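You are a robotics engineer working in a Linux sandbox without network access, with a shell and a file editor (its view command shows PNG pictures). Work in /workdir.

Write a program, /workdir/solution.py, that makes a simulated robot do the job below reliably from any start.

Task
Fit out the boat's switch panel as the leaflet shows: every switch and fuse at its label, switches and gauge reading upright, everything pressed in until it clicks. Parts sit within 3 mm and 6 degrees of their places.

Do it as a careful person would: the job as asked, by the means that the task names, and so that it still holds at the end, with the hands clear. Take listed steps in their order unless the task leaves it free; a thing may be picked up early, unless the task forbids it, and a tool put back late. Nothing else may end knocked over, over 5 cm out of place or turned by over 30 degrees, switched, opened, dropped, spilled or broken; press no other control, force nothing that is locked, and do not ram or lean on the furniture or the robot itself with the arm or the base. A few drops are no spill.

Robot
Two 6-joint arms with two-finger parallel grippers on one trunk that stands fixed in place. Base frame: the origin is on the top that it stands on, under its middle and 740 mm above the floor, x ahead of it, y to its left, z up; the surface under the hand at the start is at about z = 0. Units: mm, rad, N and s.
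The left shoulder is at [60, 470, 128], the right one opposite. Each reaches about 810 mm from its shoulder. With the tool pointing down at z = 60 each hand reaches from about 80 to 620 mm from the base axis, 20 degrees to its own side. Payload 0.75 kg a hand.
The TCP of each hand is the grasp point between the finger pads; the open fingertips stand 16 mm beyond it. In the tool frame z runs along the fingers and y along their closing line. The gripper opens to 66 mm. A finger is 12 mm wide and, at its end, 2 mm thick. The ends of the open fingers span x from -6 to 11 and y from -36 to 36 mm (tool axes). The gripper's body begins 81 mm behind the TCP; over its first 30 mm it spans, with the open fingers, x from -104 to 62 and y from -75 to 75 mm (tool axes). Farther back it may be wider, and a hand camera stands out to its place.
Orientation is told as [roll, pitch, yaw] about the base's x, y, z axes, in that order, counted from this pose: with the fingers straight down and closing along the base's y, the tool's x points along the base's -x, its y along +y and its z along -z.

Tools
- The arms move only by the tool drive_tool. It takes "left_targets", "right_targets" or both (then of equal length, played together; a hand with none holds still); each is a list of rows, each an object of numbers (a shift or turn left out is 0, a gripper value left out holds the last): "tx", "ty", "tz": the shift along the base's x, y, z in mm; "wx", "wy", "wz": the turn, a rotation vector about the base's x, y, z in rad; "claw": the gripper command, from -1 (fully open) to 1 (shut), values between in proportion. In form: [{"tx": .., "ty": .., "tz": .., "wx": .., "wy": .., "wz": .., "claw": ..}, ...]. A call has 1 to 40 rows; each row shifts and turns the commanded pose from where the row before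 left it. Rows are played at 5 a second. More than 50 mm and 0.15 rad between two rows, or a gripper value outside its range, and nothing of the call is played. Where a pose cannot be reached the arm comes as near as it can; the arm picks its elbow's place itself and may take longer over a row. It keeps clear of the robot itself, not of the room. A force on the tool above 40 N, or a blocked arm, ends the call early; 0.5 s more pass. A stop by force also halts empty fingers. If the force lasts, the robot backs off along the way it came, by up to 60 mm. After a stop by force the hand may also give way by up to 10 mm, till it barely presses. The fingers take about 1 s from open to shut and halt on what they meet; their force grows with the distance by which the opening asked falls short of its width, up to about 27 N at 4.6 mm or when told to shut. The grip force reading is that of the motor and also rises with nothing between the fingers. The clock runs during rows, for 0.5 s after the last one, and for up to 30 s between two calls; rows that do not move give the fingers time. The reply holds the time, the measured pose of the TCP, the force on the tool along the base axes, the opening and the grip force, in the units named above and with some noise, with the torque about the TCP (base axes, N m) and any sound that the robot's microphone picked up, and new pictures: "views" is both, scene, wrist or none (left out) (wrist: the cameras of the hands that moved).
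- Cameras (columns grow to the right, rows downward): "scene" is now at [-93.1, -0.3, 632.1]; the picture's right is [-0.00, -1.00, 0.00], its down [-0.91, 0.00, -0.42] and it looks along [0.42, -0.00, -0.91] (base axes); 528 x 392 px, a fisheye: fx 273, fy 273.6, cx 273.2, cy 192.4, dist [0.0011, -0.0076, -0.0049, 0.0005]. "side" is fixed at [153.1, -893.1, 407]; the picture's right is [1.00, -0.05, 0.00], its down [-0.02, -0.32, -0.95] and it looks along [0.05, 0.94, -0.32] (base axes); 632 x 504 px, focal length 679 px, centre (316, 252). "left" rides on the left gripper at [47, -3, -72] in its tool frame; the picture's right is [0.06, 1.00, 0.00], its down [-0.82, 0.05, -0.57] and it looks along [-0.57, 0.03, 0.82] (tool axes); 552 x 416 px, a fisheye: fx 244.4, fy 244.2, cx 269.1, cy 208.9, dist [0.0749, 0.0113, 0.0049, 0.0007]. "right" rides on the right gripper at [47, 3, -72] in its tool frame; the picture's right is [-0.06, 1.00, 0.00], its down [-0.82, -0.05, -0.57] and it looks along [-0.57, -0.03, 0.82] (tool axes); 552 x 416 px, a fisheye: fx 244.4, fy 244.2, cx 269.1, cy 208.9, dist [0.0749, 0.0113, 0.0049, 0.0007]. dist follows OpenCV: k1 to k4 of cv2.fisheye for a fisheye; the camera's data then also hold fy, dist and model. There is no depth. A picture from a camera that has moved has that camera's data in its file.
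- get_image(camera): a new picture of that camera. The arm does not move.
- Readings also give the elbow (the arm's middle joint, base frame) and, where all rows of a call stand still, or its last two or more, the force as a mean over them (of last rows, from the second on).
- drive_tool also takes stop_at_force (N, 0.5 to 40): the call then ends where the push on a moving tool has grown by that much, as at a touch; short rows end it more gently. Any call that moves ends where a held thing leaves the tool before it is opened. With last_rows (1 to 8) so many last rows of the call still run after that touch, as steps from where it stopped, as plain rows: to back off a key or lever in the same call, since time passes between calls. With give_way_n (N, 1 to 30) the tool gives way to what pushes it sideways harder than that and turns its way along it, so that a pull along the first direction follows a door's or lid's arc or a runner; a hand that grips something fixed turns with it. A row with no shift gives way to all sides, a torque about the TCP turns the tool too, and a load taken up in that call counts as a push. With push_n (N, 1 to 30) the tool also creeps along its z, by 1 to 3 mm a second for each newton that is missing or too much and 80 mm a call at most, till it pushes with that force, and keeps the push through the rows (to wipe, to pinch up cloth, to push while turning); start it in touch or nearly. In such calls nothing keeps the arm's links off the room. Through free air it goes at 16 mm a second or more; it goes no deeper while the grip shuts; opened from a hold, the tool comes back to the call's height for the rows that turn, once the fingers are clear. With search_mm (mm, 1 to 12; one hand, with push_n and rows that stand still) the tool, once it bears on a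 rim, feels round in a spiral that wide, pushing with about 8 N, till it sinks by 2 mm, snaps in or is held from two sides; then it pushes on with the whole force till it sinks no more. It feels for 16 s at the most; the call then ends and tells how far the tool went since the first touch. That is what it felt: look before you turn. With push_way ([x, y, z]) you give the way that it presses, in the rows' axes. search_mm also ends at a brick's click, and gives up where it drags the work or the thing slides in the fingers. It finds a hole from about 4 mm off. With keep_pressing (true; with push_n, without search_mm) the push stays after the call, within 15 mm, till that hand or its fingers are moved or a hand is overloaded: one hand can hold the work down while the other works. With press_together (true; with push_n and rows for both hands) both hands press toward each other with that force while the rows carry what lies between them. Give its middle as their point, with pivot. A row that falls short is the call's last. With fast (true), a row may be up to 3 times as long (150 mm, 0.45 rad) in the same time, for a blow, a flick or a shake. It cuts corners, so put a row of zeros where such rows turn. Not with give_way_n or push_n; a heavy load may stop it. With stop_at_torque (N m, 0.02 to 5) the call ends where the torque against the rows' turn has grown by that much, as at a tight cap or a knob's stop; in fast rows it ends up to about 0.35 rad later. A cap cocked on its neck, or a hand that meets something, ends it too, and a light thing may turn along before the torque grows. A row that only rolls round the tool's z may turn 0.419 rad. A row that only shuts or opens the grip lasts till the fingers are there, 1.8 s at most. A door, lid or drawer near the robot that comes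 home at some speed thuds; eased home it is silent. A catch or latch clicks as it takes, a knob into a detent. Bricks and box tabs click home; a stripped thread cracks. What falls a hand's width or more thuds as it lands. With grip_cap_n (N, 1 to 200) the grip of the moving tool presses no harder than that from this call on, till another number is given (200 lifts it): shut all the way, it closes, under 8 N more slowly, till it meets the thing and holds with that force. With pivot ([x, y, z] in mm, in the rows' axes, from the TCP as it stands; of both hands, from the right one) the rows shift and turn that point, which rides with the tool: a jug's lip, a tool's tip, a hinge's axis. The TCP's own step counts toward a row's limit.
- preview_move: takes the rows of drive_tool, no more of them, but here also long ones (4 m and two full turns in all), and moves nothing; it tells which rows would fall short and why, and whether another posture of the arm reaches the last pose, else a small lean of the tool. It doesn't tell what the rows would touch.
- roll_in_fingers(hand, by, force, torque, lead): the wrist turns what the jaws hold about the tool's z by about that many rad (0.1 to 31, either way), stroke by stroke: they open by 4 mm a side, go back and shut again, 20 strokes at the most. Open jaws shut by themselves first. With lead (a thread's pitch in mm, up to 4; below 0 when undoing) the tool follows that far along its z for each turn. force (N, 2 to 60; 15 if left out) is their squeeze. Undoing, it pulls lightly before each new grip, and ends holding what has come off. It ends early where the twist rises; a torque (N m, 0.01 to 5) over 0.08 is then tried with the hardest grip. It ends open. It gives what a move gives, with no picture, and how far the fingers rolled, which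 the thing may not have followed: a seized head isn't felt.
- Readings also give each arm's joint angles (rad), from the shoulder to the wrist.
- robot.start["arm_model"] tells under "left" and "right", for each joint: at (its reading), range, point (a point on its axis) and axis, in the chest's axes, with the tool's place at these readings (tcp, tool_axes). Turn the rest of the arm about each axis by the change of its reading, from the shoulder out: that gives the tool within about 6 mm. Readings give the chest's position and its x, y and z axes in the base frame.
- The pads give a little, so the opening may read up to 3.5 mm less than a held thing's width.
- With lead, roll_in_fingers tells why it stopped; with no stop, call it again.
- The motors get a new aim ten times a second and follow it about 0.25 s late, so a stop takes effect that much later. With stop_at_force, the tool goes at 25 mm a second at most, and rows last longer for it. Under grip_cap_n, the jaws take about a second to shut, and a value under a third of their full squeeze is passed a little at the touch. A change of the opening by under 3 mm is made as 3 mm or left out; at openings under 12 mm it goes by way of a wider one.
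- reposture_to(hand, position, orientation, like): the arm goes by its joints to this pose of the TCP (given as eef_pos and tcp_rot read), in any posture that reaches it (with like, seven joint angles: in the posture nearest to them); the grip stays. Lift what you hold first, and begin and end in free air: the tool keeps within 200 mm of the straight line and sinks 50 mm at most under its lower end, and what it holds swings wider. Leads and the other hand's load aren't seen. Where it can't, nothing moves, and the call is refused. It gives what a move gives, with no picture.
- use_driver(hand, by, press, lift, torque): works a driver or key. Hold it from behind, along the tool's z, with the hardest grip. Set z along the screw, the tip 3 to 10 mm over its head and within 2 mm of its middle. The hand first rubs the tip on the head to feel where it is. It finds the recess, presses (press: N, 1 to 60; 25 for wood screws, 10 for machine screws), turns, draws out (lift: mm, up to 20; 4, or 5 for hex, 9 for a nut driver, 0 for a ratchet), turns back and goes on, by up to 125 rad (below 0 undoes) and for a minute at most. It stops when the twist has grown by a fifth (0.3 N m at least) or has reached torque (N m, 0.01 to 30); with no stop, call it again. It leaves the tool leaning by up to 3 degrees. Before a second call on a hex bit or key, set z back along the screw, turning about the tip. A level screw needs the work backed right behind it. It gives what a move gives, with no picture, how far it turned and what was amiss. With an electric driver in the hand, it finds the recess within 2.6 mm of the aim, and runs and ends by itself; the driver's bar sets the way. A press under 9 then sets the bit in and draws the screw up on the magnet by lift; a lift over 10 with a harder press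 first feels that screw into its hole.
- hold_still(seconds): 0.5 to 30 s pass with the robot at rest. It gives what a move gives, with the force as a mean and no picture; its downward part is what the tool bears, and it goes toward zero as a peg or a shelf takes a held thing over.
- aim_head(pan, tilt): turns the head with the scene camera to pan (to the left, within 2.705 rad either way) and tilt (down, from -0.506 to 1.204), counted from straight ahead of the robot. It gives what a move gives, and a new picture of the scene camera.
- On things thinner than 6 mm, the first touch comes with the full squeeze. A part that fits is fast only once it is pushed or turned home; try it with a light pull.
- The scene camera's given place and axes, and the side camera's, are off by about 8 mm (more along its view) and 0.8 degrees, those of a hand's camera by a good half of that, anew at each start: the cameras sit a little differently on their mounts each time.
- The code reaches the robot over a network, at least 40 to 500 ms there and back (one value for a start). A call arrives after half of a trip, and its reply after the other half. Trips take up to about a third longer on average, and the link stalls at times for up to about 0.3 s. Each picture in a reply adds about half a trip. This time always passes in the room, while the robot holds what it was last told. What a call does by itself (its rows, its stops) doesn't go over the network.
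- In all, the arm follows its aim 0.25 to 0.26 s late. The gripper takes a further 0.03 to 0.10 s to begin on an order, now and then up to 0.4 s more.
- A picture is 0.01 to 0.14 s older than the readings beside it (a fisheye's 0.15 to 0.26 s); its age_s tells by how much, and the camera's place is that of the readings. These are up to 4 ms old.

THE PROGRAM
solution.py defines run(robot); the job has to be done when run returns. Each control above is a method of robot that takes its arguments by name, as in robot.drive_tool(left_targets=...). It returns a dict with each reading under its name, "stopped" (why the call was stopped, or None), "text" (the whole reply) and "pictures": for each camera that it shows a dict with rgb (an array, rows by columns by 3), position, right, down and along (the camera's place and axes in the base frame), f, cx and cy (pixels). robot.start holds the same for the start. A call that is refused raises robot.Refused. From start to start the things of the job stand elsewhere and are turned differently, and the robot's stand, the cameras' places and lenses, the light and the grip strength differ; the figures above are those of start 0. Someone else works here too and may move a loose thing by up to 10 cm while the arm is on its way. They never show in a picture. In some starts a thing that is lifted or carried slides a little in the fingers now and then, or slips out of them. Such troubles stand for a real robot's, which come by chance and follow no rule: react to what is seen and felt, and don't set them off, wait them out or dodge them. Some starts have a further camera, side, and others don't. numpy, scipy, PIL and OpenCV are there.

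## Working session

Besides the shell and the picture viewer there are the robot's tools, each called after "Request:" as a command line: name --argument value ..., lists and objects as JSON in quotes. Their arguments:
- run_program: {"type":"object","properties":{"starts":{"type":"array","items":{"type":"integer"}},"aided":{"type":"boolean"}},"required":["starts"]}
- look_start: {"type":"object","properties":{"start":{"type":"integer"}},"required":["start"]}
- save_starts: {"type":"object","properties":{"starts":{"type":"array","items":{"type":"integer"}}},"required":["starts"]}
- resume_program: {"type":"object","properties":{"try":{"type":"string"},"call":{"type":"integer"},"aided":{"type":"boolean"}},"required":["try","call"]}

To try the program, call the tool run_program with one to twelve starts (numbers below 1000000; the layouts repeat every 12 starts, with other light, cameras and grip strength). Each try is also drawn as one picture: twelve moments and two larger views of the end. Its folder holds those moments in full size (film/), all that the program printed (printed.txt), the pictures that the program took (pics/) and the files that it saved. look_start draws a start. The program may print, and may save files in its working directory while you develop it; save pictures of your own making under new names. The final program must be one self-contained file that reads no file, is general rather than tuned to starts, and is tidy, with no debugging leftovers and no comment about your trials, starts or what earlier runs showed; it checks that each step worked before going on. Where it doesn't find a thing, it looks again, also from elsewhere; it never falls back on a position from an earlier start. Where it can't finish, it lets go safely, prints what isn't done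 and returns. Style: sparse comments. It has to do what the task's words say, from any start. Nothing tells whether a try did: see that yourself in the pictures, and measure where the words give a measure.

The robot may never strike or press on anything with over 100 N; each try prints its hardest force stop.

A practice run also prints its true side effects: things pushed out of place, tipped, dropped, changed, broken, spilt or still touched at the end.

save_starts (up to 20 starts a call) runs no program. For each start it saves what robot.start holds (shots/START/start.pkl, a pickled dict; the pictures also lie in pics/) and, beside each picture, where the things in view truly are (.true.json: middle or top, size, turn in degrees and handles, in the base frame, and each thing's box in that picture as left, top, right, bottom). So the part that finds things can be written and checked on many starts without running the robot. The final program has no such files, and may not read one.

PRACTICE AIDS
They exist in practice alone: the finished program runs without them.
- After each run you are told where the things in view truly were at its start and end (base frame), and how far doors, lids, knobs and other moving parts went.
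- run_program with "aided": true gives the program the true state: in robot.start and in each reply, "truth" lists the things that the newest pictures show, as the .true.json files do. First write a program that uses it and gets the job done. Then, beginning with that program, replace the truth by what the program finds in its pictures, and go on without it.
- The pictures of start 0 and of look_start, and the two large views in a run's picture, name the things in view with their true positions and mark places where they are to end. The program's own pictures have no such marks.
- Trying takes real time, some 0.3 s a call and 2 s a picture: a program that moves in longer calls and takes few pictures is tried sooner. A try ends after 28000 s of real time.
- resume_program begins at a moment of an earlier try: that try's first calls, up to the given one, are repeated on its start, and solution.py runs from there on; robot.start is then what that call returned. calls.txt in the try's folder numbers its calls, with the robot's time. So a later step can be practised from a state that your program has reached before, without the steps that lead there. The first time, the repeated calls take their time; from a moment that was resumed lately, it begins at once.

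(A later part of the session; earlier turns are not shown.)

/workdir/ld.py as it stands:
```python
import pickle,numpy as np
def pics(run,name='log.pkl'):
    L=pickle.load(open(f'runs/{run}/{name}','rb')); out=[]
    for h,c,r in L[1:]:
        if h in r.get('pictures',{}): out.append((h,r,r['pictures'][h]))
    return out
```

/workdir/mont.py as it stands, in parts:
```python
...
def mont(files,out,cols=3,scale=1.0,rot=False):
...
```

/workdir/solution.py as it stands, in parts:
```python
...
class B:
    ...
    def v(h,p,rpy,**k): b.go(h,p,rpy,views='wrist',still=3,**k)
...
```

View /workdir/v/a.png

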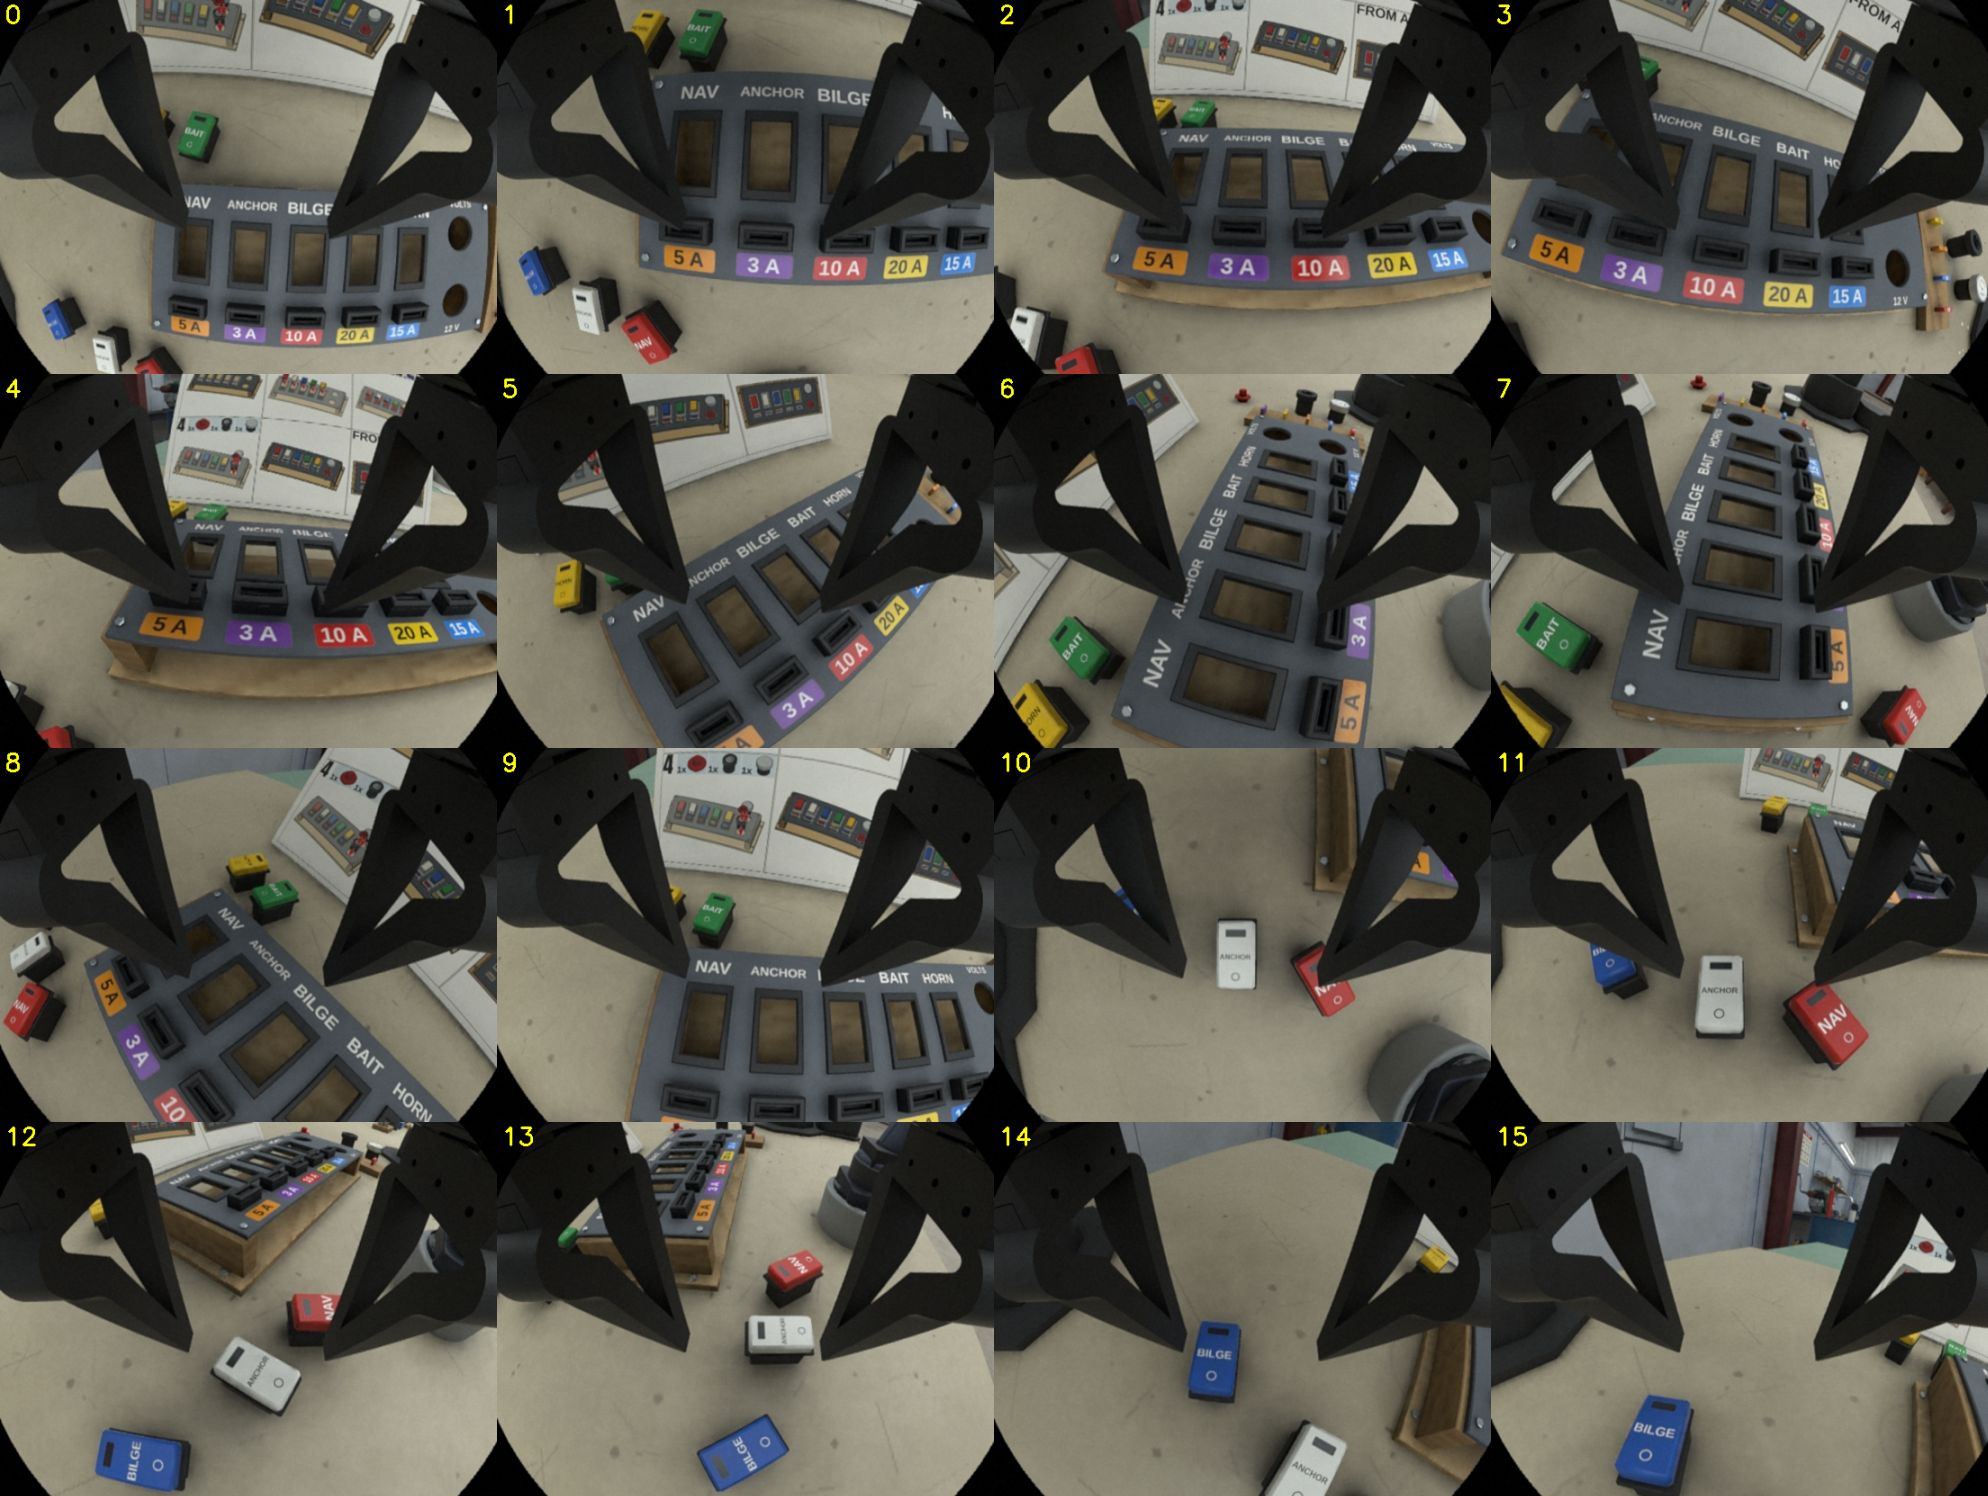

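View /workdir/v/b.png

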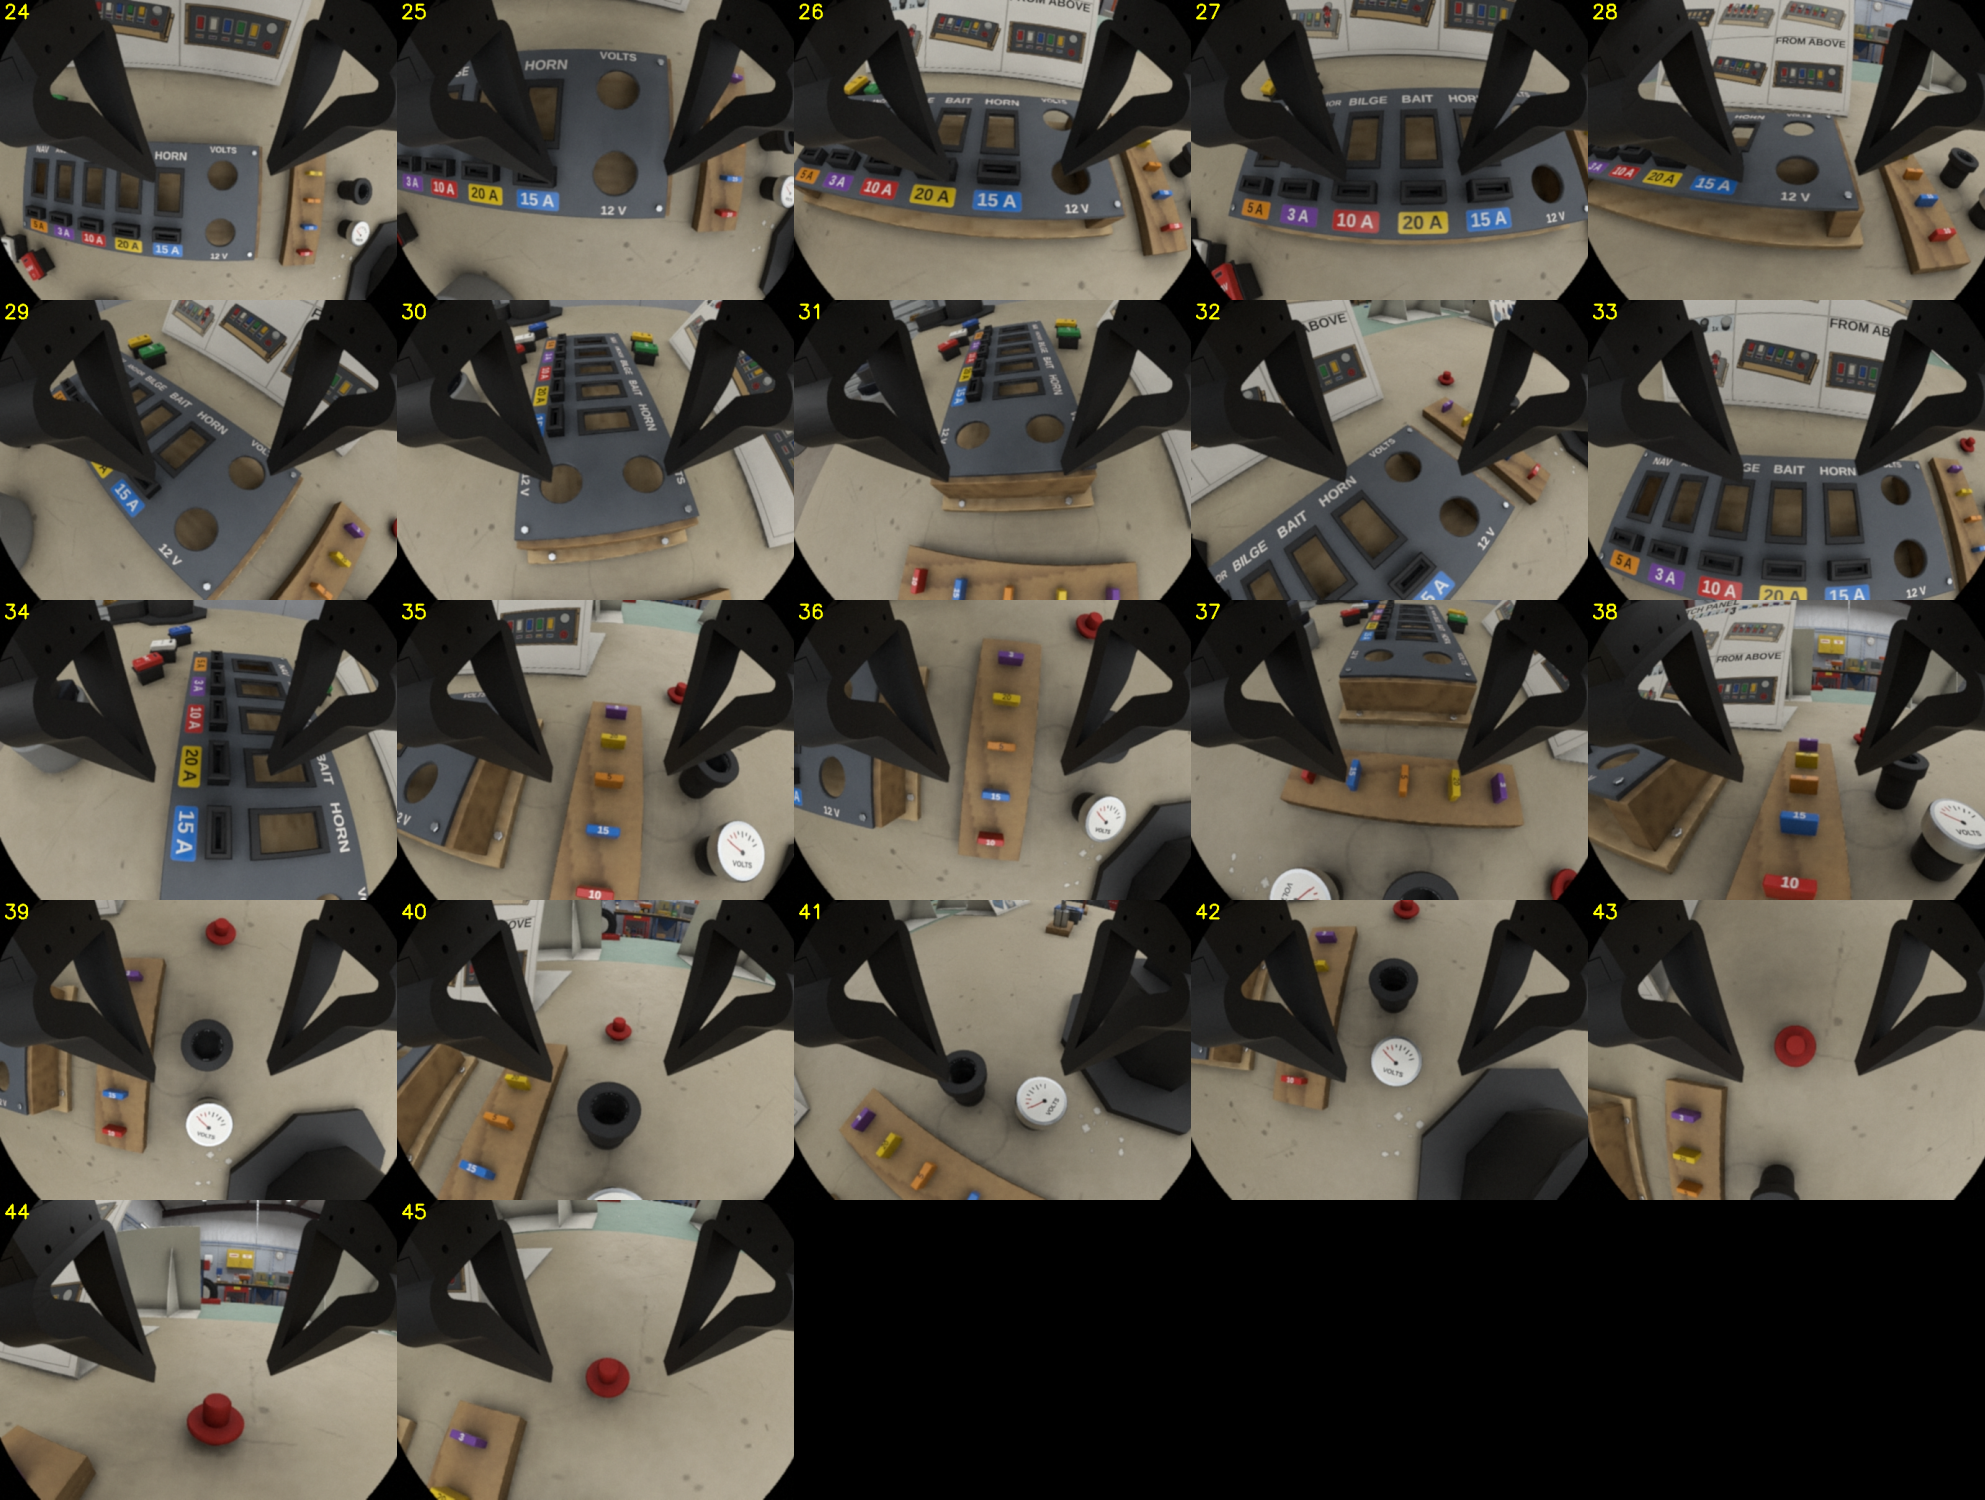

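View /workdir/v/c.png

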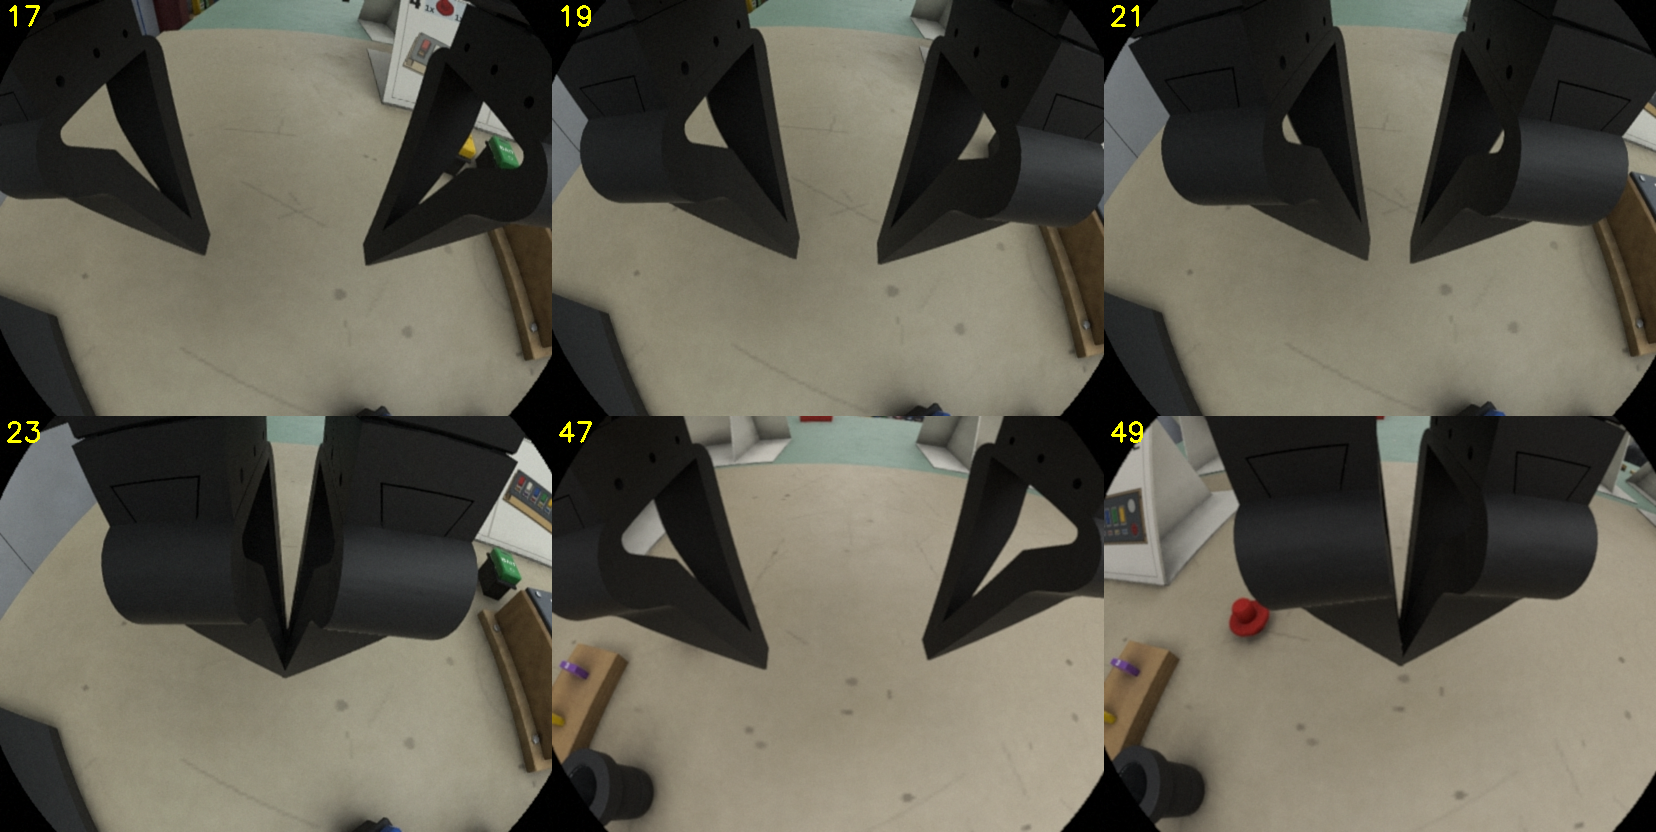

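```bash
cd /workdir; cat > vis0.py <<'EOF'
import numpy as np,cv2
from scipy.spatial.transform import Rotation as Rot
def T(R,p): M=np.eye(4); M[:3,:3]=R; M[:3,3]=p; return M
def inv(M): return T(M[:3,:3].T,-M[:3,:3].T@M[:3,3])
def ap(M,X): return np.asarray(X,float)@M[:3,:3].T+M[:3,3]
def ex(v): return T(Rot.from_rotvec(v[3:]).as_matrix(),v[:3])
def lg(M): return np.r_[M[:3,3],Rot.from_matrix(M[:3,:3]).as_rotvec()]
def campose(p): return T(Rot.from_matrix(np.array([p['right'],p['down'],p['along']]).T).as_matrix(),p['position'])
def proj(p,X):
    r=np.hypot(X[...,0],X[...,1])+1e-9; t=np.arctan2(r,X[...,2]); k=p['dist']; t2=t*t
    d=t*(1+t2*(k[0]+t2*(k[1]+t2*(k[2]+t2*k[3]))))/r
    return np.stack([p['f']*d*X[...,0]+p['cx'],p['fy']*d*X[...,1]+p['cy']],-1)
def ray(p,uv):
    uv=np.asarray(uv,float); x=(uv[...,0]-p['cx'])/p['f']; y=(uv[...,1]-p['cy'])/p['fy']; d=np.hypot(x,y)+1e-9; t=d.copy(); k=p['dist']
    for i in range(12): t2=t*t; t=d/(1+t2*(k[0]+t2*(k[1]+t2*(k[2]+t2*k[3]))))
    return np.stack([np.sin(t)*x/d,np.sin(t)*y/d,np.cos(t)],-1)
def rect(p,C,x0,x1,y0,y1,z,s,img=None):
    x,y=np.meshgrid(np.arange(x0,x1,s),np.arange(y1,y0,-s)); X=np.stack([x,y,x*0+z],-1)
    uv=proj(p,ap(inv(C),X)).astype(np.float32)
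    return cv2.remap(p['rgb'] if img is None else img,uv[...,0],uv[...,1],cv2.INTER_CUBIC)
EOF
python3 -c "
from ld import *; from vis0 import *; from mont import mont
np.set_printoptions(precision=1,suppress=True,linewidth=200)
P=pics('006_start0')
# label centroids by hue
H={'orange':(8,19),'purple':(125,150),'red':(172,184),'yellow':(21,32),'blue':(100,115)}
obs={}
for i in list(range(10))+list(range(24,35)):
    p=P[i][2]; C=campose(p); hsv=cv2.cvtColor(p['rgb'],cv2.COLOR_RGB2HSV)
    for k,(n,(a,b)) in enumerate(H.items()):
        h=hsv[...,0].astype(int); m=((((h-a)%180)<=b-a)&(hsv[...,1]>(90 if n=='purple' else 140))&(hsv[...,2]>120)).astype(np.uint8)
        m=cv2.morphologyEx(m,cv2.MORPH_CLOSE,np.ones((5,5)))
        cs,_=cv2.findContours(m,cv2.RETR_EXTERNAL,cv2.CHAIN_APPROX_NONE)
        for c in cs:
            if cv2.contourArea(c)<150: continue
            r=ray(p,c[:,0])@C[:3,:3].T; X=C[:3,3]+r*((48-C[2,3])/r[:,2:]); 
            (x,y),(w,hh),an=cv2.minAreaRect(X[:,:2].astype(np.float32))
            if abs(x-170)<25 and abs(y-(65-42*k))<25 and i in(0,1,2,3,24,25,27,34): print(i,n,np.array([x,y,w,hh,an]))
G=T(Rot.from_euler('z',-90,degrees=True).as_matrix(),[222,-55,0])
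mont([rect(P[i][2],inv(G)@campose(P[i][2]),-170,170,-85,85,48,0.35)[...,::-1] for i in (0,2,24,33)],'v/a.png',2)
"
```

```text
0 orange [157.6  67.5  27.9  12.4  89.6]
0 purple [156.7  18.5  11.1  17.7   4.3]
1 orange [159.5  67.   12.9  28.8   0.4]
1 purple [159.4  24.   11.4  29.1   0.6]
1 yellow [160.1 -67.6  21.6  11.8  89.6]
1 blue [ 160.2 -107.9   13.    30.6    0.1]
2 orange [159.   67.3  12.6  29.    0.6]
2 purple [159.3  26.2  12.   29.3   0.8]
2 red [160.1 -10.4  12.1  19.1   0.1]
2 yellow [161.  -57.2  12.4  28.8   0.2]
2 blue [161.7 -98.9  11.7  28.5   1. ]
3 orange [160.6  66.3  13.1  29.6   0.7]
3 purple [161.2  24.7  12.6  29.5   2. ]
3 yellow [161.9 -61.3  27.5  10.9  90. ]
3 blue [ 162.6 -104.1   29.2   12.6   89.7]
24 orange [185.3  67.4  28.   12.9  83.1]
24 purple [180.7  27.5  27.1  12.6  83. ]
24 red [176.7 -13.4  27.7  12.6  83.5]
24 yellow [172.4 -53.9  28.2  13.1  83.8]
25 purple [182.6  19.7  26.2  12.   85.5]
25 red [178.9 -18.7  27.3  12.6  83.8]
25 yellow [174.7 -58.4  28.7  13.3  83.8]
25 blue [170.7 -99.   28.6  13.   84.9]
27 orange [178.9  68.3  29.7  13.3  84.1]
27 purple [174.3  26.8  29.2  12.3  84.2]
27 red [170.1 -15.2  29.5  12.8  83.8]
27 yellow [165.8 -58.4  29.3  12.8  84.5]
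27 blue [ 161.1 -100.8   30.2   12.8   83.4]
34 orange [185.2  75.7  29.1  12.8  85.4]
34 purple [179.9  33.1  28.5  10.9  83.9]
34 red [175.6 -10.3  29.4  12.3  84.4]
34 yellow [171.2 -52.7  30.2  13.1  83.5]
34 blue [166.7 -94.7  30.   13.1  84.1]
```

View /workdir/v/a.png

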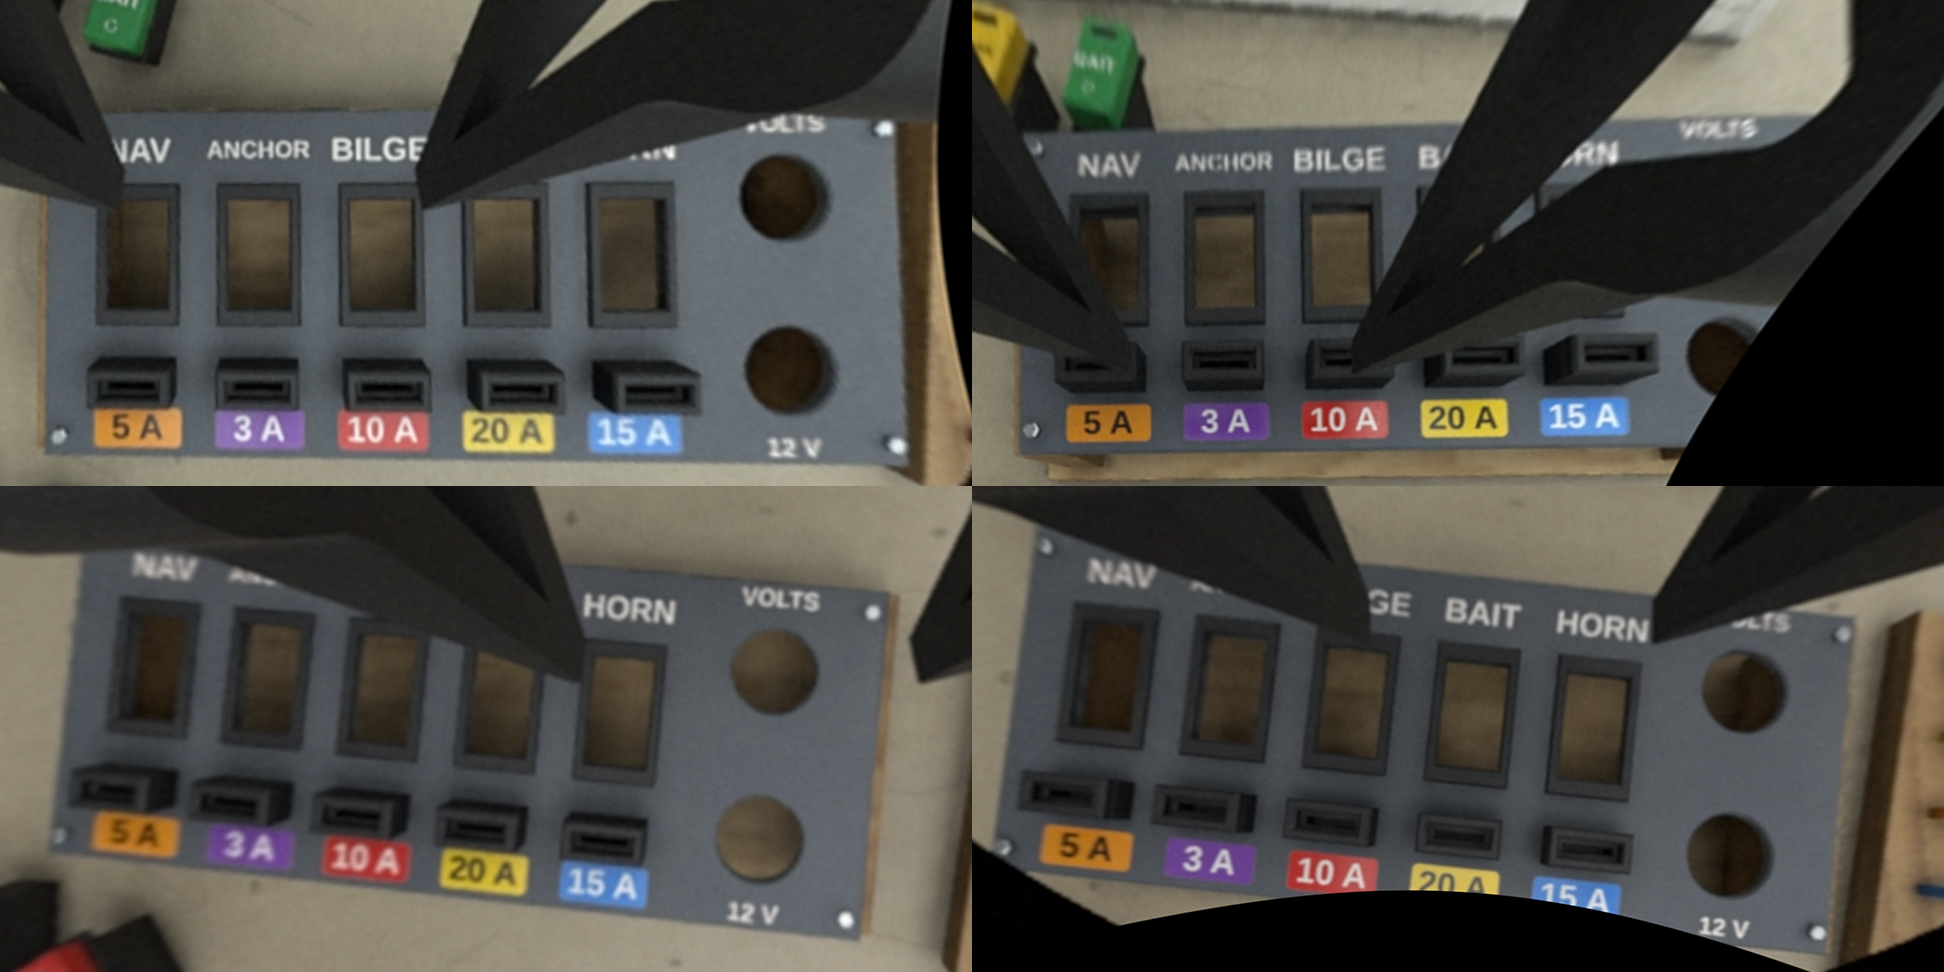

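```bash
cd /workdir; cat > zoom.py <<'EOF'
import cv2,numpy as np
def z(rgb,cx,cy,w=50,k=5,g=0.6,rot=True):
    im=rgb[::-1,::-1,::-1] if rot else rgb[...,::-1]
    im=cv2.copyMakeBorder(np.ascontiguousarray(im),w,w,w,w,0)[int(cy):int(cy)+2*w,int(cx):int(cx)+2*w]
    im=(255*(im/255.)**g).astype(np.uint8)
    return cv2.resize(im,None,fx=k,fy=k,interpolation=cv2.INTER_CUBIC)
EOF
python3 -c "
from ld import *; from zoom import z; from mont import mont
P=[p[2]['rgb'] for p in pics('006_start0')]
mont([z(P[4],288,238),z(P[34],305,325),z(P[34],398,320),z(P[1],305,180),z(P[12],285,283),z(P[13],312,240),z(P[15],175,360),z(P[38],292,310),z(P[40],294,295),z(P[38],500,330),z(P[44],298,300),z(P[42],285,120)],'v/a.png',4,0.98)
"
```

```text
(no output)
```

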